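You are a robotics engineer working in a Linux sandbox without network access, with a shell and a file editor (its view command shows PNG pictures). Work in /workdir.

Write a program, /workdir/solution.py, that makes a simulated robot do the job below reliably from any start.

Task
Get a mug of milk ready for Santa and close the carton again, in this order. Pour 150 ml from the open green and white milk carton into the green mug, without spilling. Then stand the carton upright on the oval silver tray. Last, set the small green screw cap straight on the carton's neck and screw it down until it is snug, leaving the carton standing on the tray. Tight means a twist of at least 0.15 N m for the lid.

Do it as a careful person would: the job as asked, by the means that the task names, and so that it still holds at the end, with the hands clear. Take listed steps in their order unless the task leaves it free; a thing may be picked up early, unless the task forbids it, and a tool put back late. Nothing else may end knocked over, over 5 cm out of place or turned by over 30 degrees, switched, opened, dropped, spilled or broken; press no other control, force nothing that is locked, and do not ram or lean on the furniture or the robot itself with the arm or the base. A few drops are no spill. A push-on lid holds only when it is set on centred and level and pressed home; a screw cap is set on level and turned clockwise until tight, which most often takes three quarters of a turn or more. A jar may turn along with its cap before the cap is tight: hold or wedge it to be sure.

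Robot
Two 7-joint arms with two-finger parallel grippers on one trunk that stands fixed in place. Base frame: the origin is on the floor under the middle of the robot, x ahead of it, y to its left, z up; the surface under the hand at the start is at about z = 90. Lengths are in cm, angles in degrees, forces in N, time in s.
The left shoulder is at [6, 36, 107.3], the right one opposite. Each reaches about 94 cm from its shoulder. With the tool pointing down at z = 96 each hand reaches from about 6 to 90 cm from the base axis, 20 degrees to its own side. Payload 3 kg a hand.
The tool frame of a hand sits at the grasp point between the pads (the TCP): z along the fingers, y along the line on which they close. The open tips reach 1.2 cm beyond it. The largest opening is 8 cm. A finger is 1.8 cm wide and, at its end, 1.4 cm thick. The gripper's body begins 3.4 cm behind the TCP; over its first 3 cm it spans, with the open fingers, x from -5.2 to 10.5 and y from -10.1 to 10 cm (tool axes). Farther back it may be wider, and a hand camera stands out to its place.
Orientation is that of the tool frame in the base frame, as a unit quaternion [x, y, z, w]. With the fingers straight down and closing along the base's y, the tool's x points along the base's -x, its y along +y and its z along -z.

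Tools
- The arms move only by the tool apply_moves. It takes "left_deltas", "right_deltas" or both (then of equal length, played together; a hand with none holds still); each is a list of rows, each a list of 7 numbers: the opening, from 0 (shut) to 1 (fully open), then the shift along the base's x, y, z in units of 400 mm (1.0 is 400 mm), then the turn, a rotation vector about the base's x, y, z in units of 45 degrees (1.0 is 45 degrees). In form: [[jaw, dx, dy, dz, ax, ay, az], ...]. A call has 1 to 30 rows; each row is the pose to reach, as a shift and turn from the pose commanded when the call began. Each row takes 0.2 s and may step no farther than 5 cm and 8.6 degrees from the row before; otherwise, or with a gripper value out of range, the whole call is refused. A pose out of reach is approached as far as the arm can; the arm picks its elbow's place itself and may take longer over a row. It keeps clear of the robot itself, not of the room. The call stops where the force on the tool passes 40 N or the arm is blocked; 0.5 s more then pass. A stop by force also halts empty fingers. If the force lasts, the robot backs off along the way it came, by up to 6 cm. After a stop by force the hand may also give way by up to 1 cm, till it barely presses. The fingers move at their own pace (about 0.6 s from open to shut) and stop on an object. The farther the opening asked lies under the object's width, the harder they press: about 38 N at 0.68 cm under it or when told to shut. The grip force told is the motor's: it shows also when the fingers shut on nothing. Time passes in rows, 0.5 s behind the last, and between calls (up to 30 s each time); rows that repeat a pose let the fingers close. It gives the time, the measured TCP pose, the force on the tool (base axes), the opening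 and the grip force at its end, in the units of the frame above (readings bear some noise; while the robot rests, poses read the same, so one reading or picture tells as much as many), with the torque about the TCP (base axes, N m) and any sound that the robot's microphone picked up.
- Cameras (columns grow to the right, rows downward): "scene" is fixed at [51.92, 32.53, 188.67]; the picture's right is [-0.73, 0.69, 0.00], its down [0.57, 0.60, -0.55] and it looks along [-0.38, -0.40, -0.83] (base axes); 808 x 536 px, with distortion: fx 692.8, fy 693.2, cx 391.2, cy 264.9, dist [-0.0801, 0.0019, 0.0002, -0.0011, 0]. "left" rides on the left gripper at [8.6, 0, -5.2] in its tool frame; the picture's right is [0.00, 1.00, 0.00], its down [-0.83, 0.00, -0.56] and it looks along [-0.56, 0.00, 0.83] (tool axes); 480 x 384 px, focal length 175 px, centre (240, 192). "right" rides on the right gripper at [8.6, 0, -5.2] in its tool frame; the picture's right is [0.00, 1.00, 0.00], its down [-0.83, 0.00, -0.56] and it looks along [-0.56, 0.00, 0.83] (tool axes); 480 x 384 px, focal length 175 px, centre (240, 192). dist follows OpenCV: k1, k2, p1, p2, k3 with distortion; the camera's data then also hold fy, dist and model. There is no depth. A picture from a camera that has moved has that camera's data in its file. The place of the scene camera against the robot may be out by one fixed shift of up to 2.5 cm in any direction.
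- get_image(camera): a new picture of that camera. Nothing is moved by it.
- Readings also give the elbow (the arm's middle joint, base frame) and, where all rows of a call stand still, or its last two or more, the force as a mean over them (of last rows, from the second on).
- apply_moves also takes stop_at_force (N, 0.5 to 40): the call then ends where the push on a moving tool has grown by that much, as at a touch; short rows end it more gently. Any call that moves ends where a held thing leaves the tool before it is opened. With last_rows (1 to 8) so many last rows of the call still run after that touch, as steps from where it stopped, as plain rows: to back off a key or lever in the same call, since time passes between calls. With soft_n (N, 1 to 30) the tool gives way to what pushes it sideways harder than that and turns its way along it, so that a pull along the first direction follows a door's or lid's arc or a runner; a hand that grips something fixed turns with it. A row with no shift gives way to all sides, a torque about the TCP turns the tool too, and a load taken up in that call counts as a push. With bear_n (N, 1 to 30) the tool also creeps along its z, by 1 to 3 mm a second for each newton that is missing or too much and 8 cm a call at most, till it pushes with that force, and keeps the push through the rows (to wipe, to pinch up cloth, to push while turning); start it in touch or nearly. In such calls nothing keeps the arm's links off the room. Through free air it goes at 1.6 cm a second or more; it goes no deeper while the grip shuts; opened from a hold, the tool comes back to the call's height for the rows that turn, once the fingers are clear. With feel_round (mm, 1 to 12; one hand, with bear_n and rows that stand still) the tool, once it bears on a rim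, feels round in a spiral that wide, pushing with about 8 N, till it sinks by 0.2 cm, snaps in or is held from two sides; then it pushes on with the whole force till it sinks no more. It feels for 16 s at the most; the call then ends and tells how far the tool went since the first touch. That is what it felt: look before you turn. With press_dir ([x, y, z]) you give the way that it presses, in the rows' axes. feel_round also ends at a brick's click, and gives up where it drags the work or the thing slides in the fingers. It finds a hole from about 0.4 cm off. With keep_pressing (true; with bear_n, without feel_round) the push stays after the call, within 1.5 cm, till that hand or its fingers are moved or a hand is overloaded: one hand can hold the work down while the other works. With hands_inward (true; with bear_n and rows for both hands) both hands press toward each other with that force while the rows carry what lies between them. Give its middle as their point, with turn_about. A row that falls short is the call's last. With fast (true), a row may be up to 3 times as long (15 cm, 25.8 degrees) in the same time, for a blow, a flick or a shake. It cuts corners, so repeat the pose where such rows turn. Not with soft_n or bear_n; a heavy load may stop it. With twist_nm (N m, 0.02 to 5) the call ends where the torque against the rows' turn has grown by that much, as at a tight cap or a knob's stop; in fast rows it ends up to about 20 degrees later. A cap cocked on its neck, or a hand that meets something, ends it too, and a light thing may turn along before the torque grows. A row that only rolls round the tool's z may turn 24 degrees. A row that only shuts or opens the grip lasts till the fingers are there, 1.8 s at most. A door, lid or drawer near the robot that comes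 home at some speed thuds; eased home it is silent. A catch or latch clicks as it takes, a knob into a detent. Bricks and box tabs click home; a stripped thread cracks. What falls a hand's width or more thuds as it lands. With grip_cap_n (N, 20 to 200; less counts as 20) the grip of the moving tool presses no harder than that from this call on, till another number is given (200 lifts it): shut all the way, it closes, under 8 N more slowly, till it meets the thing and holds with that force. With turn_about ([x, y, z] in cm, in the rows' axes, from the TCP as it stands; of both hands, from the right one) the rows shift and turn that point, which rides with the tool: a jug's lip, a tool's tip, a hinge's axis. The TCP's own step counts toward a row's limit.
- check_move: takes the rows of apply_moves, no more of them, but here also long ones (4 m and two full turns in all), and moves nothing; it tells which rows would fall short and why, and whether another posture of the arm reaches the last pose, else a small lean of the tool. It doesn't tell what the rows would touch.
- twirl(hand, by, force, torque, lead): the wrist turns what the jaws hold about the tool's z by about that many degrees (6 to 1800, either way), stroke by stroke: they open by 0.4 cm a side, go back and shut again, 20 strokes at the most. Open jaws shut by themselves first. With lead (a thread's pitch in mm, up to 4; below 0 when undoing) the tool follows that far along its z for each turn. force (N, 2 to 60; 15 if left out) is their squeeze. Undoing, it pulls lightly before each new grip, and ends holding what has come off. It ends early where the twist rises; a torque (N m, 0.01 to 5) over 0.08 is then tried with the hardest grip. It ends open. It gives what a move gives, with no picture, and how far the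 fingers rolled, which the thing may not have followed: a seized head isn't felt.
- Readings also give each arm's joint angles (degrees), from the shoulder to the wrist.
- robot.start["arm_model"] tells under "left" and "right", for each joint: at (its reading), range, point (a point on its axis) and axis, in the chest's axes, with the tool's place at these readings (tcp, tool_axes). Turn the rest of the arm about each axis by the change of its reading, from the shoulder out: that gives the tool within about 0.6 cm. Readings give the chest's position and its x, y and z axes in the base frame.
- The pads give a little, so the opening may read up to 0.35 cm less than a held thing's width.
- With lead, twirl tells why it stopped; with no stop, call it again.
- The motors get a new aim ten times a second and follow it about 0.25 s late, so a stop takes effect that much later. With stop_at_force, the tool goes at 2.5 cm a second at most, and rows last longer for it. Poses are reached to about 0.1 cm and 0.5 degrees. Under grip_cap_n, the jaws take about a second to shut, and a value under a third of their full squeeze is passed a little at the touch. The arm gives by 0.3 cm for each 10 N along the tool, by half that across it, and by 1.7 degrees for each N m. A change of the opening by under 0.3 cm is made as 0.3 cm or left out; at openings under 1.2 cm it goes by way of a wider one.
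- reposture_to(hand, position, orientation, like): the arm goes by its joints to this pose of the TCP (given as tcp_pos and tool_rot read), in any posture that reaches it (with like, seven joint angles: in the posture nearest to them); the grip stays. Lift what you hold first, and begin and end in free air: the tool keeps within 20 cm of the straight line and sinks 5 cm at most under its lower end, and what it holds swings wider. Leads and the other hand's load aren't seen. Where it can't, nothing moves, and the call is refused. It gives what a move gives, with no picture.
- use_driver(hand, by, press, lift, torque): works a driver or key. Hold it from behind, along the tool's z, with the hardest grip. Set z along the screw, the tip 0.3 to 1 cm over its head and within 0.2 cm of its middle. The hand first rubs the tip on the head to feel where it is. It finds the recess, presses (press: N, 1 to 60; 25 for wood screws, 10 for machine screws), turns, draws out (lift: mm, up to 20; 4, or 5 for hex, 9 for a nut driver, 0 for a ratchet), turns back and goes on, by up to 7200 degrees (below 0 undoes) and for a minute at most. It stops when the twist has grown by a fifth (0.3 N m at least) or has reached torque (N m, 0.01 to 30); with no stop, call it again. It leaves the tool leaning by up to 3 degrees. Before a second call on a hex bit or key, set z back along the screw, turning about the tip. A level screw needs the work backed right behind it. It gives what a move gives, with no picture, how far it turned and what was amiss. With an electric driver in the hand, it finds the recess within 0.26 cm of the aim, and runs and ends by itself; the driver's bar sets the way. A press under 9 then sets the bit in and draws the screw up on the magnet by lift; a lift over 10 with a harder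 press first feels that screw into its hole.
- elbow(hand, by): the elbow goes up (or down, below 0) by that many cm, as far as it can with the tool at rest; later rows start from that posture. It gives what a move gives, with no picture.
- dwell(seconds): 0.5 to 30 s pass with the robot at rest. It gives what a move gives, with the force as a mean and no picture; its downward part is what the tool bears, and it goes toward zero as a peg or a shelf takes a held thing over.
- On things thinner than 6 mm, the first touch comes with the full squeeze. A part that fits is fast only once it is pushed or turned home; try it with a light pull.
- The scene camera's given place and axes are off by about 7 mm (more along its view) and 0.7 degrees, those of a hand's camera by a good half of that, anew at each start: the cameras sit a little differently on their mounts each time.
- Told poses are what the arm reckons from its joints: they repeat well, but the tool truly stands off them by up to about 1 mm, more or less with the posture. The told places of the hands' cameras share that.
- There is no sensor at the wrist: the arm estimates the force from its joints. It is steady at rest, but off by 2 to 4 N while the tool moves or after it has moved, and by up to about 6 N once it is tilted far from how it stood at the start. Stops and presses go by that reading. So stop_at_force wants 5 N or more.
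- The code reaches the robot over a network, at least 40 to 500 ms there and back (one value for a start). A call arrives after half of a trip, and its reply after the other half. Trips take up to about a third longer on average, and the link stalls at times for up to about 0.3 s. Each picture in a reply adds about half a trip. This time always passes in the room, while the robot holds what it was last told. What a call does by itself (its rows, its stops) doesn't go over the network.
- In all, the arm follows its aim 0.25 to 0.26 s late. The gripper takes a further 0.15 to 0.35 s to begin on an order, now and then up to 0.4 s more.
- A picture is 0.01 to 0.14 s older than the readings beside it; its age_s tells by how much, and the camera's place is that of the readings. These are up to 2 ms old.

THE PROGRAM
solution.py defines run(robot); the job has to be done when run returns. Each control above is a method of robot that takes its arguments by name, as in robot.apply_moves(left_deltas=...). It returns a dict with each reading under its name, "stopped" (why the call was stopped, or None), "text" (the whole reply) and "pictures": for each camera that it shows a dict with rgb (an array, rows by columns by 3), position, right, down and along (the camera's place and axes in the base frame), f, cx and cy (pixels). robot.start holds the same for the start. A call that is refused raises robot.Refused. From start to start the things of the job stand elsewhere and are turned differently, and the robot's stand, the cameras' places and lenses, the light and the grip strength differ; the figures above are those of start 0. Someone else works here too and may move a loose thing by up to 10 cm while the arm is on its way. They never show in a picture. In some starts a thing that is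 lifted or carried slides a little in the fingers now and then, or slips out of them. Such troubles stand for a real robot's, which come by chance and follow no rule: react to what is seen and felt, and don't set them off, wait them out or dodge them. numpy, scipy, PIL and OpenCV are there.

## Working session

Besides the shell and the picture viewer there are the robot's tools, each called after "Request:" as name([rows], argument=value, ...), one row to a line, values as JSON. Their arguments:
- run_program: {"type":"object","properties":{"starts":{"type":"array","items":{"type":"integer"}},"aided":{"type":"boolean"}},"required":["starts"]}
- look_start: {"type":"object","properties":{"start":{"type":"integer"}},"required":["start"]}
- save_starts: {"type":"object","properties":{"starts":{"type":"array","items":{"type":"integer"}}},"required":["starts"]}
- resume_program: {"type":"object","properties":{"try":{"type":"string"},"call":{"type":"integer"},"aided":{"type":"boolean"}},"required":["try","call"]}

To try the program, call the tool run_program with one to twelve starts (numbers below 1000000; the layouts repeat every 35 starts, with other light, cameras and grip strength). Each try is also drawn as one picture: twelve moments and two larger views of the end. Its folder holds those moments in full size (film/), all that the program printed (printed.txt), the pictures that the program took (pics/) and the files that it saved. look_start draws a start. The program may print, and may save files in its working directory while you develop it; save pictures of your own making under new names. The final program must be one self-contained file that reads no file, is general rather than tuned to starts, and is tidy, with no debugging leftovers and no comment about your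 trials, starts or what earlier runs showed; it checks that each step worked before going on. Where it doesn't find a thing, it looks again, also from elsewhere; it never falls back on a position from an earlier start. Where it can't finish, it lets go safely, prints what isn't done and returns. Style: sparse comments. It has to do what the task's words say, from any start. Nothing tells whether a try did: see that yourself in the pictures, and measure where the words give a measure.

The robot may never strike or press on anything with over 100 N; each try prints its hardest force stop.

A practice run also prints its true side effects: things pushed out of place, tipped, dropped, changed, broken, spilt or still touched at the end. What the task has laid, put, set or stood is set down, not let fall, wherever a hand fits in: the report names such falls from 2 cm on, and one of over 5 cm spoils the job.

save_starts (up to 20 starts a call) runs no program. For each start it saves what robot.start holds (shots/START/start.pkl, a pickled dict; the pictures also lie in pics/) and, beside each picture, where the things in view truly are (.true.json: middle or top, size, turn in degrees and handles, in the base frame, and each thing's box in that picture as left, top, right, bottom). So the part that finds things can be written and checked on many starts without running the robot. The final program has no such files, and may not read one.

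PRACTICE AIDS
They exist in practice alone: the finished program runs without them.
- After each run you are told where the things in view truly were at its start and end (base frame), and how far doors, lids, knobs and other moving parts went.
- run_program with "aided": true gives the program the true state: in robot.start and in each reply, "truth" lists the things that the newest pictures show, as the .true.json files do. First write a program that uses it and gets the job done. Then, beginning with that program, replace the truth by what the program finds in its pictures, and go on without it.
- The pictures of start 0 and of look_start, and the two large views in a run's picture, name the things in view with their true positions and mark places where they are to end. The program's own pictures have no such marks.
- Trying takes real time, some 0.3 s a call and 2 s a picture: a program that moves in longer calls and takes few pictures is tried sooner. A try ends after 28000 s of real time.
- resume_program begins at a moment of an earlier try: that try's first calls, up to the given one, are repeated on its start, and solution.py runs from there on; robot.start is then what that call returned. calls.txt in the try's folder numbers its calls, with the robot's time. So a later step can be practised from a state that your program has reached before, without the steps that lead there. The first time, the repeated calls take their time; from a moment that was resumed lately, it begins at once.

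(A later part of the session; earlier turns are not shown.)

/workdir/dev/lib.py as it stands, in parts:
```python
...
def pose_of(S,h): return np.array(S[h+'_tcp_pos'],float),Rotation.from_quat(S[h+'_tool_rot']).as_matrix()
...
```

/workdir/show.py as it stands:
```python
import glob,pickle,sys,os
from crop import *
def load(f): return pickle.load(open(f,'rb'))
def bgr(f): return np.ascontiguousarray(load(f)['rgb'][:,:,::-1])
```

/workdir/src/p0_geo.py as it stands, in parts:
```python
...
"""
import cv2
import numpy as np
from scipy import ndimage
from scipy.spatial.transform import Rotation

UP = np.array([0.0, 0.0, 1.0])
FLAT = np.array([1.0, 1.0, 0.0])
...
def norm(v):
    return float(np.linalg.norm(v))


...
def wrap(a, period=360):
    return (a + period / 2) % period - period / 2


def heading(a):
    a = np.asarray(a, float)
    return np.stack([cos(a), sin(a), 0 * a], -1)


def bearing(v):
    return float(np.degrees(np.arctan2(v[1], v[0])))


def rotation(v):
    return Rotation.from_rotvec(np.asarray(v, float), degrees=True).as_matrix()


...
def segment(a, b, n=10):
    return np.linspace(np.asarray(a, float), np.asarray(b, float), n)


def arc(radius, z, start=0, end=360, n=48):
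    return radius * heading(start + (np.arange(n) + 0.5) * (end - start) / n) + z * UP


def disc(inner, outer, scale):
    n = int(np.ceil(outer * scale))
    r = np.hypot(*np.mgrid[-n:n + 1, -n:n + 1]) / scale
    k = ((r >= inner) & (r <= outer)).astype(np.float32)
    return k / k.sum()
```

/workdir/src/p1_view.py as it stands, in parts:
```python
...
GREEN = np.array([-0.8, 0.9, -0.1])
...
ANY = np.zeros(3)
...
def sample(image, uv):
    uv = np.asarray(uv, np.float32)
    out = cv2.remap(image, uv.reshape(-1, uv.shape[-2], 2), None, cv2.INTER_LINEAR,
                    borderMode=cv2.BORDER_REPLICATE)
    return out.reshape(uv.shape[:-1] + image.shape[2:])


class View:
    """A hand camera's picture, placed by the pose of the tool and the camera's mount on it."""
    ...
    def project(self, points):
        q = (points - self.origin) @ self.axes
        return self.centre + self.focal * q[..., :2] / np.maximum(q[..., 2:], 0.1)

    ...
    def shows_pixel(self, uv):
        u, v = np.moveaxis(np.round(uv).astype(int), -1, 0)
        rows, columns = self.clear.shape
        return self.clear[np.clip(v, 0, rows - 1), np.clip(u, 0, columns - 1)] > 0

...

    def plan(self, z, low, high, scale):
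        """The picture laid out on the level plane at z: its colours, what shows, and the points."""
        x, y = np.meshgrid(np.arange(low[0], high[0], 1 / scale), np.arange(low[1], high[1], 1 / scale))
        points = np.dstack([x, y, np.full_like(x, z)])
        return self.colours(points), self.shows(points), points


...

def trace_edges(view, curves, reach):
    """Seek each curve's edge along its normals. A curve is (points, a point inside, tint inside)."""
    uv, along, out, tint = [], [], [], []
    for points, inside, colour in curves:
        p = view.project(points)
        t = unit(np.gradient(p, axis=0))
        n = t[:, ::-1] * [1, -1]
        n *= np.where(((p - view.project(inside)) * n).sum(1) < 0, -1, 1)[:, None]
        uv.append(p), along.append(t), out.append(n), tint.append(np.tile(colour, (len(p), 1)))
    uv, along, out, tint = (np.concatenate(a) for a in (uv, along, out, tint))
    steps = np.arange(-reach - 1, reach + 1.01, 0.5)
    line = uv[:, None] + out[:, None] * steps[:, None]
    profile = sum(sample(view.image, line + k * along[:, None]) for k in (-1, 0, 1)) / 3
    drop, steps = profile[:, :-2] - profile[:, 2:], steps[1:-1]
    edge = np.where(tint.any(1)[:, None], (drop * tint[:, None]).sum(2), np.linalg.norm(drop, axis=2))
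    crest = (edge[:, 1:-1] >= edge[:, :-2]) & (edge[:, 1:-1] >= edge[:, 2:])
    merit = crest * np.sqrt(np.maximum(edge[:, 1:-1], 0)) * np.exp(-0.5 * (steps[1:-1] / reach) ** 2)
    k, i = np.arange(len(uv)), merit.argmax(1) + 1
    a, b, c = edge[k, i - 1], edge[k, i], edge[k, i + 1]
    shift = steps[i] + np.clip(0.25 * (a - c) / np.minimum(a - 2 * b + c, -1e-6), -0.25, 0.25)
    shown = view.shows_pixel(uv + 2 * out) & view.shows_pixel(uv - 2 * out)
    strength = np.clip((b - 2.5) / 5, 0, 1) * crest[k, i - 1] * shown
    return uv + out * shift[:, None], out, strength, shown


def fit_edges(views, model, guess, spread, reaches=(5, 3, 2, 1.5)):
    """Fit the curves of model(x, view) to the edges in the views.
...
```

Request:
run_program(starts=[3,6,4,5,8,9,11,12,14,15,16,17], aided=true)

```text
start 3: the program ran to its end; ended at 152 s after 94 calls; force stops 0; side effects: milk is still touched; milk/cap is still touched; picture: runs/015_start3/film.png
truly, at the start (base frame, cm): milk carton middle [27.2, -7.6, 101.6], turned 101.0 degrees; mug middle [27.2, 13.1, 94.7], turned 39.0 degrees; silver tray middle [27.4, -38.8, 91.7], turned -80.0 degrees; table lamp middle [29.9, -59.8, 107.5], turned -90.0 degrees; fir garland middle [58.2, -45.2, 103.3], turned -90.0 degrees; berry sprig middle [40.9, -13.5, 92.7], turned -80.0 degrees
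truly, at the end (base frame, cm): milk carton middle [26.8, -34.8, 103.6], turned 80.0 degrees; silver tray middle [27.4, -38.8, 91.7], turned -80.0 degrees; lid middle [26.8, -34.8, 115.3], turned 170.0 degrees; table lamp middle [29.9, -59.8, 107.5], turned -90.0 degrees; berry sprig middle [40.9, -13.5, 92.7], turned -80.0 degrees; fir garland middle [58.2, -45.2, 103.3], turned -90.0 degrees; wide sideboard drawer middle [41.7, -61.0, 75.9], slid to 0.0 (shut 0.0, open 34.0)
truly, parts that move: left sideboard drawer slides from 0 (shut) to 340 (open) mm: 0 at the start, 0 to 0 on the way, 0 at the end; wide sideboard drawer slides from 0 (shut) to 340 (open) mm: 0 at the start, 0 to 0 on the way, 0 at the end
side -79.0 dir -64.06919353734814
width 6.64 [33.3, -13.9, 28.8, 127.1, 7.3, 65.4, 69.4]
True [ 27.14  -7.62 110.44]
[25.7, -26.6, -1.3, 141.0, 87.8, 93.6, 65.5] [-0.1, 39.11, 139.2]
INHAND gripped milk carton [-3.78 -0.01  0.59] 0 46.1
q [18.8, -29.1, -10.9, 159.3, 84.7, 88.7, -0.7] [12.0, -32.1, 70.0, 141.2, 7.4, 37.8, -57.9]
True [ 26.93 -34.27 107.43]
INHAND cap_gripped lid [ 0.06 -0.04  1.06] 0 121.2
width 2.64
INHAND gripped milk carton [-2.81  0.13  0.64] 0 143.6
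q [43.1, 23.7, 27.1, 109.9, 133.2, 45.5, 24.4] [-24.4, -57.5, 15.5, 145.6, 11.6, 105.1, -5.7]
True [ 0.31 -0.07  1.19]

start 6: the program ran to its end; ended at 89 s after 54 calls; force stops 0; side effects: milk is still touched; picture: runs/015_start6/film.png
truly, at the start (base frame, cm): milk carton middle [35.6, 10.3, 101.6], turned 108.0 degrees; mug middle [34.1, 23.7, 94.7], turned 108.0 degrees; silver tray middle [27.4, -33.8, 91.7], turned -80.0 degrees
truly, at the end (base frame, cm): milk carton middle [26.8, -29.7, 103.8], turned 80.0 degrees; mug middle [34.1, 23.7, 94.7], turned 108.0 degrees; silver tray middle [27.4, -33.8, 91.7], turned -80.0 degrees; table lamp middle [29.9, -54.8, 107.5], turned -90.0 degrees; berry sprig middle [40.9, -8.5, 92.7], turned -80.0 degrees; lamp knob middle [29.9, -63.6, 98.5], turned to 90.0 degrees (shut 0.0, open 90.0); fir garland middle [58.2, -40.2, 103.3], turned -90.0 degrees
truly, parts that move: left sideboard drawer slides from 0 (shut) to 340 (open) mm: 0 at the start, 0 to 0 on the way, 0 at the end; lamp knob turns from 0 (shut) to 90 (open) degrees: 90 at the start, 90 to 90 on the way, 90 at the end
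side -72.0 dir -40.96592805338745
width 6.6 [11.8, -32.2, 25.7, 142.0, 14.2, 68.4, 46.5]
True [ 35.55  10.25 110.47]
[2.8, -35.4, -11.3, 147.4, 77.8, 102.8, 67.1] [-5.6, 38.19, 137.7]
INHAND gripped milk carton [-3.9   0.06  0.62] 0 43.4
INHAND lifted milk carton [-5.98 -0.07  0.68] 1 46.0
INHAND tilt50 milk carton [-6.57 -0.02  0.44] 50 54.9
q [7.8, -6.1, -14.9, 136.3, 69.0, 110.4, -3.8] [38.4, 16.6, 42.5, 109.6, -46.6, 58.0, -20.4]
[419, 335, 341] 88.8 the left hand did not get where it should: out of reach [38.6, 13.0, 28.5, 119.6, 132.9, 49.5, 28.4] [1.8, -20.3, -10.5, 89.6, -3.9, 110.4, -29.1]

start 4: the program ran to its end; ended at 111 s after 81 calls; force stops 1, the hardest at 40 N; side effects: milk is still touched; milk/cap is still touched; picture: runs/015_start4/film.png
truly, at the start (base frame, cm): milk carton middle [27.9, -7.6, 101.6], turned -14.0 degrees; mug middle [24.9, 11.6, 94.7], turned 84.0 degrees; silver tray middle [27.4, -38.8, 91.7], turned -80.0 degrees; table lamp middle [29.9, -59.8, 107.5], turned -90.0 degrees; fir garland middle [58.2, -45.2, 103.3], turned -90.0 degrees
truly, at the end (base frame, cm): milk carton middle [26.7, -34.9, 103.6], turned -10.0 degrees; mug middle [24.9, 11.6, 94.7], turned 84.0 degrees; silver tray middle [27.4, -38.8, 91.7], turned -80.0 degrees; lid middle [26.6, -34.9, 115.6], turned 171.0 degrees; table lamp middle [29.9, -59.8, 107.5], turned -90.0 degrees; berry sprig middle [40.9, -13.5, 92.7], turned -80.0 degrees; fir garland middle [58.2, -45.2, 103.3], turned -90.0 degrees
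truly, parts that move: left sideboard drawer slides from 0 (shut) to 340 (open) mm: 0 at the start, 0 to 0 on the way, 0 at the end
side -104.0 dir -63.32991543093041
[27.7, -41.1, 1.1, 151.8, 96.0, 76.3, 68.5] [-7.0, 42.6, 136.51]
INHAND gripped milk carton [-3.92  0.04  0.68] 0 21.0
q [23.1, -32.5, -10.1, 161.8, 88.8, 82.8, 0.4] [31.8, -25.8, 51.5, 146.7, -8.2, 36.6, -48.3]
True [ 26.78 -34.31 107.47]
INHAND cap_gripped lid [-0.04  0.01  1.15] 0 86.9
width 2.62
INHAND gripped milk carton [-2.78  0.06  0.6 ] 0 105.7
q [45.1, 23.4, 25.2, 110.0, 134.3, 45.8, 24.2] [-11.0, -55.9, 7.2, 146.0, 6.5, 103.6, 2.5]
True [ 0.29 -0.07  1.26]
INHAND seat_l lid [0.08 0.02 0.91] 0 110.9

start 5: the program ran to its end; ended at 66 s after 42 calls; force stops 0; side effects: milk is still touched; picture: runs/015_start5/film.png
truly, at the start (base frame, cm): milk carton middle [28.8, -7.2, 101.6], turned 51.0 degrees; mug middle [31.7, 12.7, 94.7], turned -103.0 degrees; silver tray middle [27.4, -38.8, 91.7], turned -80.0 degrees; table lamp middle [29.9, -59.8, 107.5], turned -90.0 degrees; fir garland middle [58.2, -45.2, 103.3], turned -90.0 degrees; berry sprig middle [40.9, -13.5, 92.7], turned -80.0 degrees
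truly, at the end (base frame, cm): milk carton middle [26.6, -34.9, 103.6], turned 80.0 degrees; mug middle [31.7, 12.7, 94.7], turned -103.0 degrees; silver tray middle [27.4, -38.8, 91.7], turned -80.0 degrees; table lamp middle [29.9, -59.8, 107.5], turned -90.0 degrees; berry sprig middle [40.9, -13.5, 92.7], turned -80.0 degrees; fir garland middle [58.2, -45.2, 103.3], turned -90.0 degrees
truly, parts that move: left sideboard drawer slides from 0 (shut) to 340 (open) mm: 0 at the start, 0 to 0 on the way, 0 at the end
side -129.0 dir -62.17590361574674
[22.4, -13.8, -0.6, 128.8, 82.5, 105.3, 63.9] [6.5, 35.89, 140.01]
INHAND gripped milk carton [-3.79  0.06  0.62] 0 22.7
INHAND lifted milk carton [-6.07 -0.03  0.66] 0 25.0
q [12.7, -15.1, -10.6, 146.7, 80.1, 97.4, -1.9] [0.9, -14.0, 74.0, 133.2, -18.8, 38.1, -42.7]
[419, 335, 341] 66.4 the left hand did not get where it should: out of reach [45.4, 20.4, 25.3, 109.5, 133.6, 43.6, 27.4] [-16.2, -19.9, 2.0, 89.9, 0.6, 110.1, -33.9]

start 8: the program ran to its end; ended at 112 s after 81 calls; force stops 0; side effects: milk is still touched; milk/cap is still touched; picture: runs/015_start8/film.png
truly, at the start (base frame, cm): milk carton middle [30.0, -3.0, 101.6], turned -90.0 degrees; mug middle [30.0, 11.8, 94.7], turned 55.0 degrees; silver tray middle [27.4, -33.8, 91.7], turned -80.0 degrees; table lamp middle [29.9, -54.8, 107.5], turned -90.0 degrees; fir garland middle [58.2, -40.2, 103.3], turned -90.0 degrees
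truly, at the end (base frame, cm): milk carton middle [26.6, -29.9, 103.6], turned -100.0 degrees; mug middle [30.0, 11.8, 94.7], turned 55.0 degrees; silver tray middle [27.4, -33.8, 91.7], turned -80.0 degrees; lid middle [26.6, -29.9, 115.4], turned 170.0 degrees; table lamp middle [29.9, -54.8, 107.5], turned -90.0 degrees; berry sprig middle [40.9, -8.5, 92.7], turned -80.0 degrees; fir garland middle [58.2, -40.2, 103.3], turned -90.0 degrees; wide sideboard drawer middle [41.7, -56.0, 75.9], slid to 0.0 (shut 0.0, open 34.0)
truly, parts that move: left sideboard drawer slides from 0 (shut) to 340 (open) mm: 0 at the start, 0 to 0 on the way, 0 at the end; wide sideboard drawer slides from 0 (shut) to 340 (open) mm: 0 at the start, 0 to 0 on the way, 0 at the end
side -90.0 dir -58.3924977537511
[17.8, -56.6, 6.4, 161.3, 100.7, 70.8, 74.4] [-15.12, 41.79, 131.5]
INHAND gripped milk carton [-3.85  0.05  0.61] 0 21.1
q [15.0, -23.1, -5.5, 154.5, 88.3, 88.9, -1.4] [32.7, -19.4, 45.0, 144.4, -18.2, 35.5, -45.4]
True [ 26.82 -29.34 107.54]
INHAND cap_gripped lid [-0.04  0.04  1.01] 0 86.3
width 2.63
INHAND gripped milk carton [-2.81  0.09  0.45] 0 105.2
q [38.3, 16.7, 28.9, 120.1, 133.8, 49.7, 24.0] [-8.2, -56.0, 12.0, 145.3, 12.2, 103.9, 8.9]
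True [ 0.21 -0.05  1.14]

start 9: the program ran to its end; ended at 131 s after 82 calls; force stops 0; side effects: milk is still touched; milk/cap is still touched; picture: runs/015_start9/film.png
truly, at the start (base frame, cm): milk carton middle [26.9, -4.1, 101.6], turned 5.0 degrees; mug middle [27.2, 11.0, 94.7], turned 121.0 degrees; silver tray middle [27.4, -33.8, 91.7], turned -80.0 degrees; table lamp middle [29.9, -54.8, 107.5], turned -90.0 degrees; fir garland middle [58.2, -40.2, 103.3], turned -90.0 degrees; berry sprig middle [40.9, -8.5, 92.7], turned -80.0 degrees
truly, at the end (base frame, cm): milk carton middle [26.7, -29.8, 103.6], turned -10.0 degrees; mug middle [27.2, 11.0, 94.7], turned 121.0 degrees; silver tray middle [27.4, -33.8, 91.7], turned -80.0 degrees; lid middle [26.7, -29.8, 115.4], turned 170.0 degrees; table lamp middle [29.9, -54.8, 107.5], turned -90.0 degrees; berry sprig middle [40.9, -8.5, 92.7], turned -80.0 degrees; fir garland middle [58.2, -40.2, 103.3], turned -90.0 degrees; wide sideboard drawer middle [41.7, -56.0, 75.9], slid to 0.0 (shut 0.0, open 34.0)
truly, parts that move: left sideboard drawer slides from 0 (shut) to 340 (open) mm: 0 at the start, 0 to 0 on the way, 0 at the end; wide sideboard drawer slides from 0 (shut) to 340 (open) mm: 0 at the start, 0 to 0 on the way, 0 at the end
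side -85.0 dir -62.47160909332037
[23.8, -67.3, 12.5, 166.0, 106.9, 58.8, 79.8] [-18.61, 44.9, 126.89]
INHAND gripped milk carton [-3.84  0.    0.6 ] 0 26.4
q [54.8, -32.8, -39.2, 156.2, 81.3, 69.0, 0.1] [24.3, -27.4, 54.8, 147.1, -3.3, 34.0, -56.2]
True [ 26.83 -29.24 107.49]
INHAND cap_gripped lid [-0.03  0.02  1.02] 0 101.9
width 2.62
INHAND hover lid [-0.14  0.05  1.39] 0 113.6
INHAND gripped milk carton [-2.83 -0.07  0.65] 0 123.1
q [75.4, 14.3, -10.5, 121.8, 136.8, 56.2, 30.9] [-15.6, -57.4, 16.6, 145.1, 15.0, 105.0, 4.2]
True [ 0.26 -0.05  1.48]

start 11: the program ran to its end; ended at 116 s after 82 calls; force stops 0; side effects: milk is still touched; milk/cap is still touched; picture: runs/015_start11/film.png
truly, at the start (base frame, cm): milk carton middle [27.3, -6.7, 101.6], turned -104.0 degrees; mug middle [32.7, 18.7, 94.7], turned 151.0 degrees; silver tray middle [27.4, -38.8, 91.7], turned -80.0 degrees; table lamp middle [29.9, -59.8, 107.5], turned -90.0 degrees; fir garland middle [58.2, -45.2, 103.3], turned -90.0 degrees; lamp knob middle [29.9, -68.6, 98.5], turned to 90.0 degrees (shut 0.0, open 90.0)
truly, at the end (base frame, cm): milk carton middle [26.6, -34.9, 103.6], turned -100.0 degrees; mug middle [32.7, 18.7, 94.7], turned 151.0 degrees; silver tray middle [27.4, -38.8, 91.7], turned -80.0 degrees; lid middle [26.6, -34.9, 115.4], turned 170.0 degrees; table lamp middle [29.9, -59.8, 107.5], turned -90.0 degrees; lamp knob middle [29.9, -68.6, 98.5], turned to 90.0 degrees (shut 0.0, open 90.0); fir garland middle [58.2, -45.2, 103.3], turned -90.0 degrees; wide sideboard drawer middle [41.7, -61.0, 75.9], slid to 0.0 (shut 0.0, open 34.0)
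truly, parts that move: lamp knob turns from 0 (shut) to 90 (open) degrees: 90 at the start, 90 to 90 on the way, 90 at the end; left sideboard drawer slides from 0 (shut) to 340 (open) mm: 0 at the start, 0 to 0 on the way, 0 at the end; wide sideboard drawer slides from 0 (shut) to 340 (open) mm: 0 at the start, 0 to 0 on the way, 0 at the end
side -104.0 dir -63.48864681986457
[19.9, -43.1, 5.7, 153.3, 97.1, 81.7, 70.0] [-8.99, 40.62, 136.02]
INHAND gripped milk carton [-3.87  0.06  0.58] 0 22.2
q [11.2, -9.5, -13.5, 140.4, 74.9, 103.2, -2.5] [11.1, 9.6, 66.8, 121.7, -46.3, 51.4, -23.6]
True [ 26.8  -34.34 107.46]
INHAND cap_gripped lid [-0.    0.01  1.08] 0 90.7
width 2.61
INHAND gripped milk carton [-2.82  0.06  0.64] 0 109.7
q [42.3, 23.9, 28.4, 109.8, 133.8, 44.5, 23.6] [-19.0, -56.8, 11.9, 145.7, 9.4, 104.6, -2.2]
True [ 0.24 -0.08  1.04]

start 12: the program ran to its end; ended at 159 s after 82 calls; force stops 0; side effects: milk is still touched; milk/cap is still touched; picture: runs/015_start12/film.png
truly, at the start (base frame, cm): milk carton middle [32.7, -10.0, 101.6], turned 8.0 degrees; mug middle [37.3, 14.5, 94.7], turned -33.0 degrees; silver tray middle [32.4, -43.8, 91.7], turned -80.0 degrees; table lamp middle [34.9, -64.8, 107.5], turned -90.0 degrees; lid middle [31.0, -23.0, 90.5], turned -90.0 degrees; berry sprig middle [45.9, -18.5, 92.7], turned -80.0 degrees
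truly, at the end (base frame, cm): milk carton middle [31.7, -39.9, 103.6], turned -10.0 degrees; mug middle [37.3, 14.5, 94.7], turned -33.0 degrees; silver tray middle [32.4, -43.8, 91.7], turned -80.0 degrees; lid middle [31.7, -39.9, 115.4], turned 170.0 degrees; table lamp middle [34.9, -64.8, 107.5], turned -90.0 degrees; fir garland middle [63.2, -50.2, 103.3], turned -90.0 degrees
truly, parts that move: left sideboard drawer slides from 0 (shut) to 340 (open) mm: 0 at the start, 0 to 0 on the way, 0 at the end
side -82.0 dir -59.86762983327663
[25.6, -48.3, 16.1, 154.6, 116.3, 51.4, 68.3] [-11.52, 41.8, 134.2]
INHAND gripped milk carton [-3.9  -0.01  0.65] 0 33.0
q [8.1, -8.5, -7.7, 139.6, 78.9, 100.2, -2.0] [31.2, -0.2, 41.7, 128.2, -36.8, 42.6, -32.7]
True [ 31.78 -39.28 107.45]
INHAND cap_gripped lid [ 0.04 -0.    1.05] 0 119.7
width 2.64
INHAND gripped milk carton [-2.8   0.05  0.6 ] 0 146.3
q [43.2, 35.0, 28.2, 93.7, 125.1, 39.6, 29.0] [-7.0, -44.4, -1.2, 140.4, -0.5, 98.3, 1.9]
True [ 0.33 -0.08  1.11]

start 14: the program ran to its end; ended at 133 s after 95 calls; force stops 0; side effects: milk is still touched; milk/cap is still touched; picture: runs/015_start14/film.png
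truly, at the start (base frame, cm): milk carton middle [23.9, -1.7, 101.6], turned -93.0 degrees; mug middle [32.3, 19.4, 94.7], turned -41.0 degrees; silver tray middle [27.4, -33.8, 91.7], turned -80.0 degrees; fir garland middle [58.2, -40.2, 103.3], turned -90.0 degrees; table lamp middle [29.9, -54.8, 107.5], turned -90.0 degrees; berry sprig middle [40.9, -8.5, 92.7], turned -80.0 degrees
truly, at the end (base frame, cm): milk carton middle [26.7, -29.9, 103.6], turned -100.0 degrees; silver tray middle [27.4, -33.8, 91.7], turned -80.0 degrees; lid middle [26.7, -29.9, 115.8], turned 170.0 degrees; table lamp middle [29.9, -54.8, 107.5], turned -90.0 degrees; fir garland middle [58.2, -40.2, 103.3], turned -90.0 degrees
truly, parts that move: left sideboard drawer slides from 0 (shut) to 340 (open) mm: 0 at the start, 0 to 0 on the way, 0 at the end
side -93.0 dir -64.60158265058995
width 6.62 [29.9, -28.2, 30.9, 138.0, 15.0, 67.8, 48.8]
True [ 23.95  -1.78 110.41]
[22.4, -36.5, -5.1, 148.8, 83.3, 98.6, 67.1] [-5.01, 41.3, 137.59]
INHAND gripped milk carton [-3.8   0.02  0.69] 0 40.8
q [15.7, -13.8, -21.5, 144.5, 69.2, 105.8, -3.5] [33.0, 13.4, 50.7, 114.6, -46.3, 57.6, -17.9]
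True [ 26.83 -29.33 107.46]
INHAND cap_gripped lid [ 0.03 -0.08  0.99] 0 108.7
width 2.64
INHAND hover lid [-0.01 -0.02  1.32] 0 119.5
INHAND gripped milk carton [-2.78 -0.01  0.63] 0 127.7
q [41.5, 16.0, 25.3, 120.5, 134.0, 50.5, 25.1] [-8.4, -55.8, 12.1, 145.5, 12.2, 103.7, 8.6]
True [0.28 0.02 1.88]

start 15: the program ran to its end; ended at 116 s after 81 calls; force stops 0; side effects: milk is still touched; milk/cap is still touched; picture: runs/015_start15/film.png
truly, at the start (base frame, cm): milk carton middle [28.2, -8.2, 101.6], turned -121.0 degrees; mug middle [33.0, 5.0, 94.7], turned -135.0 degrees; silver tray middle [27.4, -38.8, 91.7], turned -80.0 degrees; table lamp middle [29.9, -59.8, 107.5], turned -90.0 degrees; fir garland middle [58.2, -45.2, 103.3], turned -90.0 degrees
truly, at the end (base frame, cm): milk carton middle [27.0, -35.1, 103.6], turned -100.0 degrees; mug middle [33.0, 5.0, 94.7], turned -135.0 degrees; silver tray middle [27.4, -38.8, 91.7], turned -80.0 degrees; lid middle [27.1, -35.1, 115.4], turned 170.0 degrees; table lamp middle [29.9, -59.8, 107.5], turned -90.0 degrees; berry sprig middle [40.9, -13.5, 92.7], turned -80.0 degrees; fir garland middle [58.2, -45.2, 103.3], turned -90.0 degrees; wide sideboard drawer middle [41.7, -61.0, 75.9], slid to 0.0 (shut 0.0, open 34.0)
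truly, parts that move: left sideboard drawer slides from 0 (shut) to 340 (open) mm: 0 at the start, 0 to 0 on the way, 0 at the end; wide sideboard drawer slides from 0 (shut) to 340 (open) mm: 0 at the start, 0 to 0 on the way, 0 at the end
side -121.0 dir -63.33133993131167
[34.2, -22.7, -8.7, 137.2, 84.9, 92.6, 65.2] [2.78, 39.6, 139.6]
INHAND gripped milk carton [-3.83 -0.15  0.64] 0 21.3
q [26.4, -15.0, -11.8, 146.4, 93.6, 81.5, -2.3] [31.8, -24.8, 37.6, 151.9, -11.0, 28.3, -62.1]
True [ 26.89 -34.3  107.5 ]
INHAND cap_gripped lid [0.01 0.08 0.98] 0 89.7
width 2.63
INHAND gripped milk carton [-2.87 -0.12  0.67] 0 109.0
q [51.9, 22.5, 17.4, 109.9, 134.5, 47.6, 26.7] [-13.7, -55.3, 8.6, 145.5, 7.4, 103.4, 0.9]
True [ 0.33 -0.03  1.11]

start 16: the program ran to its end; ended at 130 s after 94 calls; force stops 0; side effects: milk is still touched; milk/cap is still touched; picture: runs/015_start16/film.png
truly, at the start (base frame, cm): milk carton middle [26.6, -1.0, 101.6], turned 101.0 degrees; mug middle [32.9, 12.5, 94.7], turned 160.0 degrees; silver tray middle [27.4, -38.8, 91.7], turned -80.0 degrees; table lamp middle [29.9, -59.8, 107.5], turned -90.0 degrees; fir garland middle [58.2, -45.2, 103.3], turned -90.0 degrees; berry sprig middle [40.9, -13.5, 92.7], turned -80.0 degrees
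truly, at the end (base frame, cm): milk carton middle [26.6, -34.7, 103.6], turned 80.0 degrees; mug middle [32.9, 12.5, 94.7], turned 160.0 degrees; silver tray middle [27.4, -38.8, 91.7], turned -80.0 degrees; lid middle [26.6, -34.7, 115.4], turned 170.0 degrees; table lamp middle [29.9, -59.8, 107.5], turned -90.0 degrees; berry sprig middle [40.9, -13.5, 92.7], turned -80.0 degrees; fir garland middle [58.2, -45.2, 103.3], turned -90.0 degrees
truly, parts that move: left sideboard drawer slides from 0 (shut) to 340 (open) mm: 0 at the start, 0 to 0 on the way, 0 at the end
side -79.0 dir -60.892830980337365
width 6.64 [29.5, -26.3, 28.1, 137.3, 13.1, 66.8, 60.5]
True [ 26.67  -1.01 110.43]
[22.8, -35.7, -7.8, 148.0, 82.7, 96.3, 67.4] [-4.5, 41.61, 137.71]
INHAND gripped milk carton [-3.84  0.02  0.55] 0 39.6
q [19.6, -12.5, -13.6, 144.1, 84.5, 92.1, -1.5] [31.9, -10.2, 39.5, 138.0, -28.0, 36.3, -42.2]
True [ 26.89 -34.32 107.54]
INHAND cap_gripped lid [-0.    0.02  1.02] 0 104.9
width 2.62
INHAND gripped milk carton [-2.82  0.04  0.51] 0 123.8
q [49.5, 22.4, 20.2, 110.5, 134.6, 46.9, 25.8] [-7.8, -55.6, 5.5, 146.1, 5.7, 103.2, 5.5]
True [ 0.27 -0.1   1.2 ]

start 17: the program ran to its end; ended at 93 s after 54 calls; force stops 0; side effects: milk is still touched; picture: runs/015_start17/film.png
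truly, at the start (base frame, cm): milk carton middle [34.9, -3.3, 101.6], turned 128.0 degrees; mug middle [36.1, 16.3, 94.7], turned -137.0 degrees; silver tray middle [32.4, -43.8, 91.7], turned -80.0 degrees; table lamp middle [34.9, -64.8, 107.5], turned -90.0 degrees
truly, at the end (base frame, cm): milk carton middle [31.6, -39.8, 103.6], turned 170.0 degrees; mug middle [36.1, 16.3, 94.7], turned -137.0 degrees; silver tray middle [32.4, -43.8, 91.7], turned -80.0 degrees; lid middle [31.0, -23.0, 90.5], turned -90.0 degrees; table lamp middle [34.9, -64.8, 107.5], turned -90.0 degrees; berry sprig middle [45.9, -18.5, 92.7], turned -80.0 degrees; fir garland middle [63.2, -50.2, 103.3], turned -90.0 degrees
truly, parts that move: left sideboard drawer slides from 0 (shut) to 340 (open) mm: 0 at the start, 0 to 0 on the way, 0 at the end
side -52.0 dir -53.6703909430336
width 6.68 [36.2, -12.2, 16.5, 126.7, 3.5, 64.9, -1.4]
True [ 34.92  -3.33 110.42]
[20.6, -26.8, -5.3, 141.1, 87.2, 90.9, 65.7] [-0.21, 39.11, 139.19]
INHAND gripped milk carton [-3.81 -0.01  0.67] 0 45.4
INHAND lifted milk carton [-6.51  0.1   0.6 ] 1 48.0
q [13.2, -4.2, -15.3, 134.8, 76.1, 104.1, -2.1] [33.6, 6.2, 39.7, 121.3, -41.1, 46.7, -29.9]
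[419, 335, 341] 92.6 the left hand did not get where it should: out of reach [50.9, 30.2, 18.7, 94.1, 126.5, 41.9, 34.5] [0.7, -20.3, -9.6, 89.8, -3.8, 110.3, -29.4]
```

```bash
cd /workdir; cat >> dev/lib.py <<'E'
def pics(name,runs='01[45]'):
    fs=[f for f in glob.glob(f'/workdir/runs/{runs}_start*/im_*.pkl') if os.path.basename(f)[7:-4]==name]
    return sorted(fs,key=lambda f:(int(f.split('_start')[1].split('/')[0]),f))
def tag(f): return f.split('/')[-2].replace('_start','s')+'/'+os.path.basename(f)[3:6]
def vw(f):
    P=load(f); v=View(P,*pose_of(P['state'],P['hand']),P['mount'],P['state'][P['hand']+'_gripper_width']); v.state=P['state']; v.truth=P.get('truth'); v.tag=tag(f); v.tcp=pose_of(P['state'],P['hand']); return v
def sheet(ims,cols,out='v/a.png',labels=None):
    ims=[np.ascontiguousarray(i) for i in ims]
    for i,l in zip(ims,labels or []): cv2.putText(i,str(l),(3,14),0,.45,(0,255,255),1,cv2.LINE_AA)
    ims+=[ims[0]*0]*(-len(ims)%cols)
    cv2.imwrite('/workdir/'+out,np.vstack([np.hstack(ims[i:i+cols]) for i in range(0,len(ims),cols)]))
def tmug(T): return np.array(T['mug']['centre'])*FLAT-1.9*heading(T['mug']['yaw'])
def ttop(T): return np.array(T['milk carton']['centre'])*FLAT+UP*(T['milk carton']['centre'][2]+11.65)
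E
cat > dev/t.py <<'E'
from lib import *
fs=pics('survey')[:18]; fs=[f for f in fs if not ('014_start3/' in f or '014_start6/' in f)]
sheet([load(f)['rgb'][60:330,:,::-1] for f in fs],4,labels=[tag(f) for f in fs])
E
python3 dev/t.py
```

```text
(no output)
```

View /workdir/v/a.png

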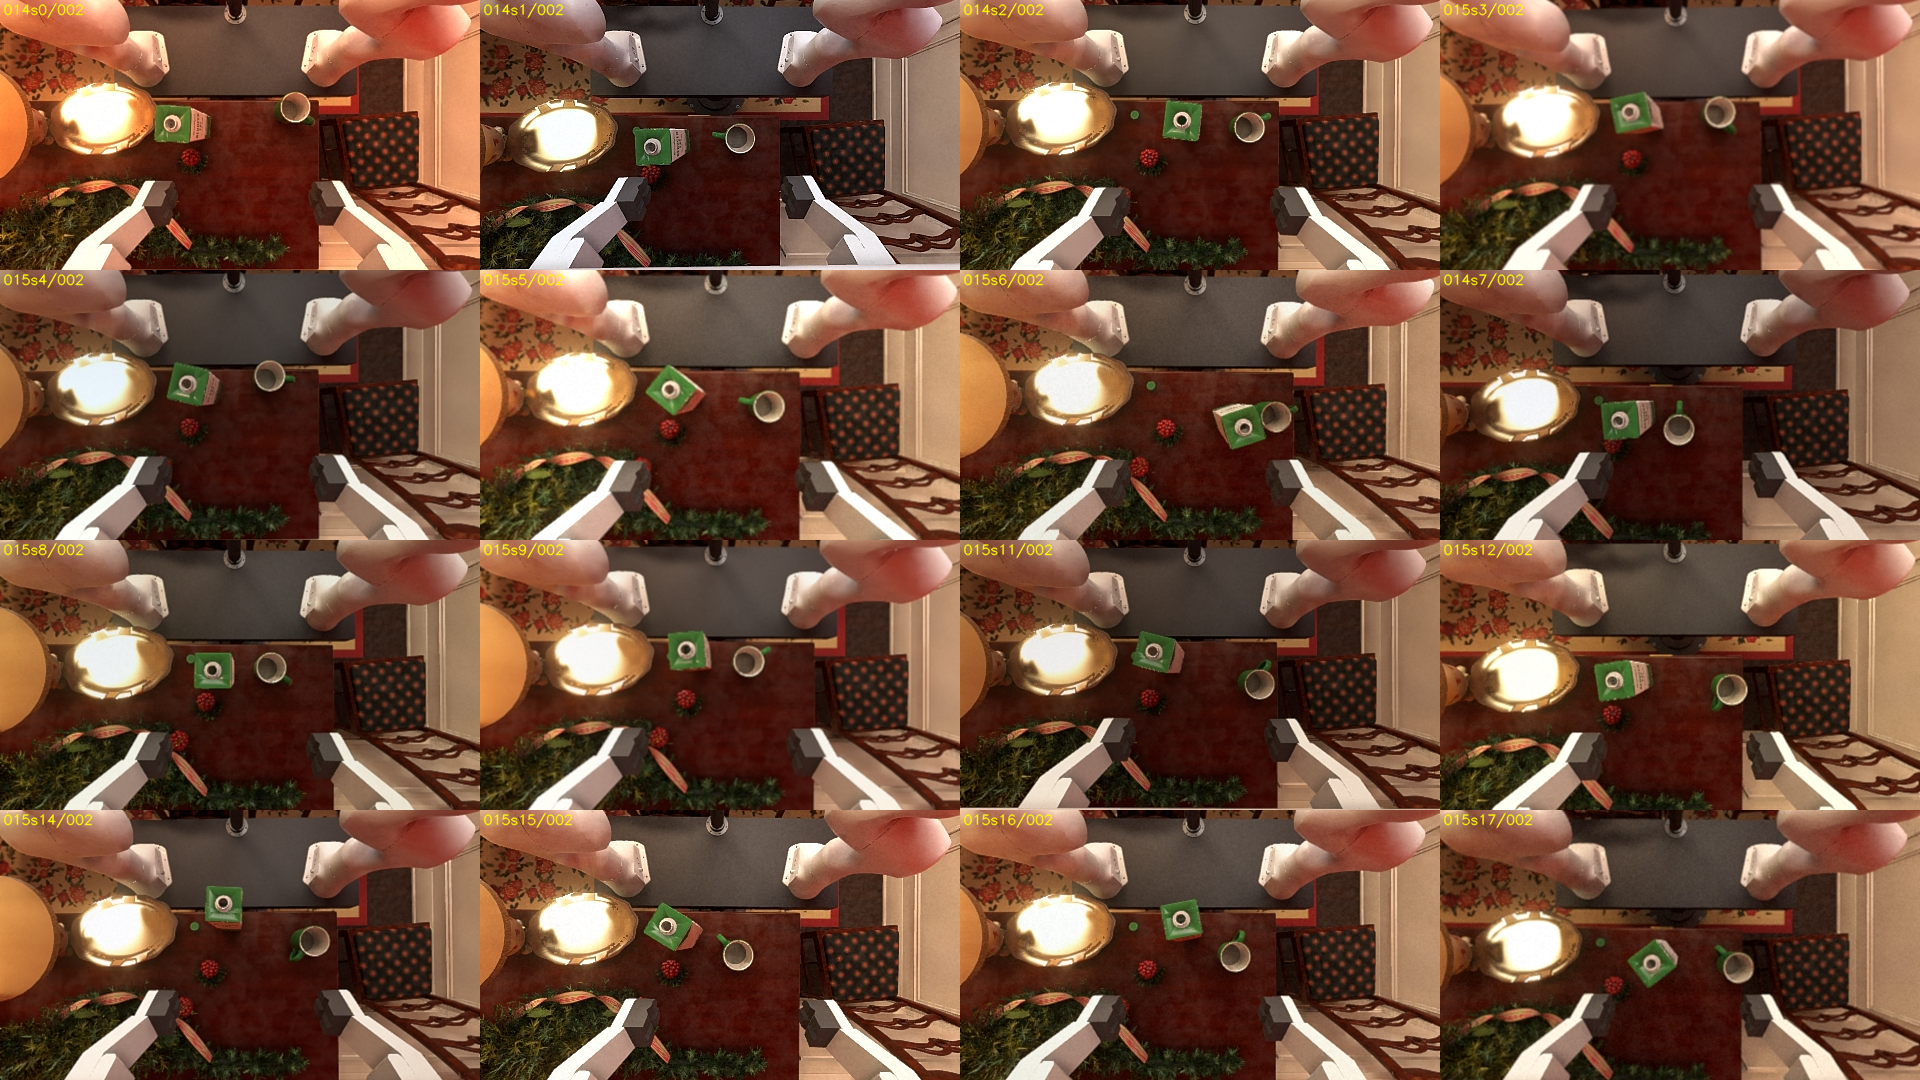

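```bash
cd /workdir; python3 - <<'E'
s=open('src/p1_view.py').read()
a=s.index("    def plan(self"); b=s.index("def trace_edges")
s=s[:a].rstrip()+'''

    @cached_property
    def green(self):
        r, g, b = np.moveaxis(self.image, -1, 0)
        return np.clip(((g - np.maximum(r, b)) / (g + 12) + 0.04) / 0.16, 0, 1)

    @cached_property
    def pale(self):
        """Log brightness of the weakest colour: high on white things, low on wood and green."""
        return np.log(self.image.min(2) + 12)

    def mean(self, feature, points, shifts):
        """For each shift of the points, the feature's mean over those that show; NaN if few do."""
        uv = self.project(points + shifts[:, None])
        shown = self.shows_pixel(uv)
        total = (sample(feature, uv) * shown).sum(1)
        return np.where(shown.mean(1) > 0.4, total / np.maximum(shown.sum(1), 1), np.nan)


def best(score, shifts, count=1, apart=3.0):
    """The best scores that lie apart from each other, with their shifts."""
    score, found = np.nan_to_num(score, nan=-9.0), []
    for _ in range(count):
        k = score.argmax()
        found.append((score[k], shifts[k]))
        score[np.linalg.norm(shifts - shifts[k], axis=1) < apart] = -9.0
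    return found


'''+s[b:]
open('src/p1_view.py','w').write(s)
s=open('src/p0_geo.py').read()
s=s[:s.index("def disc(")]+'''def square(half, z, n=6):
    side = segment([half, -0.85 * half, z], [half, 0.85 * half, z], n)
    return [side @ rotation([0, 0, a]) for a in (0, 90, 180, 270)]


def grid(reach, step):
    ticks = [np.arange(-round(r / step), round(r / step) + 1) * step for r in reach]
    return np.stack(np.meshgrid(*ticks), -1).reshape(-1, len(ticks))
'''
s=s.replace("import cv2\n","from functools import cached_property\n\nimport cv2\n").replace("from scipy import ndimage\n","")
open('src/p0_geo.py','w').write(s)
E
cat > src/p2_things.py <<'E'


# ---------------------------------------------------------------- the things

TABLE = 90.0

# The carton's frame lies in the middle of the neck's mouth, z up the carton and x through a side.
CARTON_HEIGHT = 23.3
CARTON_WIDTH = 6.7
ROOF, ROOF_HALF = -1.25, 3.42
FLANGE, FLANGE_RADIUS = -1.05, 1.69
NECK_RADIUS = 1.1

MUG_RIM, MUG_RADIUS = TABLE + 9.5, 3.85


def flanks(eye, radius, low, high, n=6):
    """The two outlines of a cylinder about z, as seen from the eye."""
    half = np.degrees(np.arccos(min(radius / max(norm(eye[:2]), 1e-6), 1)))
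    return [(segment(radius * heading(a) + low * UP, radius * heading(a) + high * UP, n), (low + high) / 2 * UP, ANY)
            for a in bearing(eye) + np.array([-half, half])]


def placed(curves, place, axes):
    return [(place + points @ axes.T, place + axes @ inside, tint) for points, inside, tint in curves]


def carton_curves(eye):
    near = bearing(eye)
    curves = [(side, ROOF * UP, GREEN) for side in square(ROOF_HALF, ROOF, 10)]
    curves.append((arc(FLANGE_RADIUS, FLANGE, near - 115, near + 115, 24), FLANGE * UP, -GREEN))
    if eye[2] < 1.5 * norm(eye[:2]):
        curves += flanks(eye, NECK_RADIUS, -0.8, -0.1)
        curves.append((arc(NECK_RADIUS, 0, near + 110, near + 250, 10), -0.5 * UP, ANY))
    return curves


def carton_score(view, top, axes, shifts, corners=True):
    if corners:
        inner, outer = np.concatenate(square(2.9, ROOF)), np.concatenate(square(4.0, ROOF))
    else:
        inner, outer = arc(2.7, ROOF, n=12), arc(5.6, ROOF, n=12)
    neck = np.r_[arc(1.3, FLANGE, n=8), arc(0.7, -0.4, n=4)]
    inner, outer, neck = (view.mean(view.green, top + p @ axes.T, shifts) for p in (inner, outer, neck))
    return inner - 0.5 * outer - 0.5 * neck


def fit_carton(view, top, axes, reach, turns, spread):
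    """The carton's pose near a guess, or None. Reach, turns and spread are in the carton's axes."""
    step = max(0.12, 0.008 * norm(top - view.origin))
    shifts = grid(reach, step) @ axes.T
    tried = [(*best(carton_score(view, top, axes @ rotation(turn), shifts), shifts)[0], turn) for turn in turns]
    score, shift, turn = max(tried, key=lambda t: t[0])
    top, axes = top + shift, axes @ rotation(turn)
    curves = carton_curves(axes.T @ (view.origin - top))

    def pose(x):
        return top + axes @ x[:3], axes @ rotation(x[3:])

    x, support, _ = fit_edges([view], lambda x, _: placed(curves, *pose(x)), np.zeros(6), spread,
                              (max(3, 0.3 * view.focal / norm(top - view.origin)), 3, 2, 1.5))
    fit_carton.q = score, support
    return pose(x) if score > 0.4 and support > 0.45 else None


def standing_carton(view, top, side, reach=1.5, turns=(0,)):
    """The top of the upright carton near a guess, and the heading of its sides; or None."""
    pose = fit_carton(view, top, rotation([0, 0, side]), (reach, reach, 0), [a * UP for a in turns],
                      (0.5, 0.5, 0.03, 0.05, 0.05, 5))
    return pose and (pose[0], bearing(pose[1][:, 0]))


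def find_carton(view, floor=TABLE):
    middle = view.origin * FLAT + (floor + CARTON_HEIGHT) * UP
    shifts = grid((25, 35, 0), 0.5)
    for _, shift in best(carton_score(view, middle, np.eye(3), shifts, False), shifts, 3):
        found = standing_carton(view, middle + shift, 0, 0.8, range(0, 90, 6))
        if found:
            return found
    return None


def held_carton(view, top, axes):
    """The pose of the carton in the fingers, which close along its y; or None."""
    return fit_carton(view, top, axes, (1.0, 0, 3.2), [(0, a, 0) for a in range(-12, 13, 3)],
                      (0.4, 0.1, 0.4, 0.5, 3, 0.5))
E
cat > dev/t.py <<'E'
from lib import *
import time
rng=np.random.default_rng(0)
for name in sys.argv[1:]:
  E=[];t=time.time()
  for f in pics(name):
    v=vw(f); T=v.truth; top=ttop(T); yaw=T['milk carton']['yaw']
    if name=='survey': r=find_carton(v)
    else: r=standing_carton(v,top+rng.normal(0,.5,3)*FLAT,yaw+rng.normal(0,2))
    if r is None: print(name,v.tag,'none',fit_carton.q); continue
    e=r[0]-top; d=heading(bearing(top-v.origin)) if 'near' in name or 'betw' in name else heading(0)
    E.append([e@d,e@np.cross(UP,d),e[2],wrap(r[1]-yaw,90),*fit_carton.q])
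  E=np.array(E); print(name,len(E),'mean',E.mean(0),'sd',E.std(0)[:4],'max',abs(E).max(0)[:4],'min q',E.min(0)[4:],round((time.time()-t)/len(E),2))
E
python3 dev/t.py survey above14 above4 astride above_after near10 near7 near6 between released
```

```text
survey 18 mean [ 0.071  0.     0.05  -0.084  0.993  0.948] sd [0.065 0.062 0.001 0.523] max [0.206 0.117 0.051 1.062] min q [0.974 0.859] 0.09
above14 6 mean [ 0.105 -0.001  0.     0.354  0.985  0.849] sd [0.097 0.122 0.002 0.492] max [0.209 0.256 0.003 1.221] min q [0.97  0.766] 0.01
above4 6 mean [ 0.095  0.023 -0.001  0.926  0.972  0.667] sd [0.138 0.1   0.002 1.24 ] max [0.229 0.169 0.004 2.293] min q [0.955 0.605] 0.02
astride 015s3/006 none (np.float64(0.3691189461632779), np.float64(0.13636363636363635))
astride 015s6/006 none (np.float64(0.4112905954059802), np.float64(0.2028985507246377))
astride 015s14/006 none (np.float64(0.470987581559702), np.float64(0.1))
astride 015s16/006 none (np.float64(0.4353898548417621), np.float64(0.18181818181818182))
astride 015s17/006 none (np.float64(0.43003131130285427), np.float64(0.1111111111111111))/workdir/dev/t.py:13: RuntimeWarning: Mean of empty slice.
  E=np.array(E); print(name,len(E),'mean',E.mean(0),'sd',E.std(0)[:4],'max',abs(E).max(0)[:4],'min q',E.min(0)[4:],round((time.time()-t)/len(E),2))
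numpy/_core/_methods.py:144: RuntimeWarning: invalid value encountered in scalar divide
  ret = ret.dtype.type(ret / rcount)
numpy/_core/_methods.py:222: RuntimeWarning: Degrees of freedom <= 0 for slice
  ret = _var(a, axis=axis, dtype=dtype, out=out, ddof=ddof,
numpy/_core/_methods.py:180: RuntimeWarning: invalid value encountered in divide
  arrmean = um.true_divide(arrmean, div, out=arrmean,
numpy/_core/_methods.py:214: RuntimeWarning: invalid value encountered in scalar divide
  ret = ret.dtype.type(ret / rcount)
Traceback (most recent call last):
  File "/workdir/dev/t.py", line 13, in <module>
    E=np.array(E); print(name,len(E),'mean',E.mean(0),'sd',E.std(0)[:4],'max',abs(E).max(0)[:4],'min q',E.min(0)[4:],round((time.time()-t)/len(E),2))
                                                           ~~~~~~~~^^^^
IndexError: invalid index to scalar variable.
```

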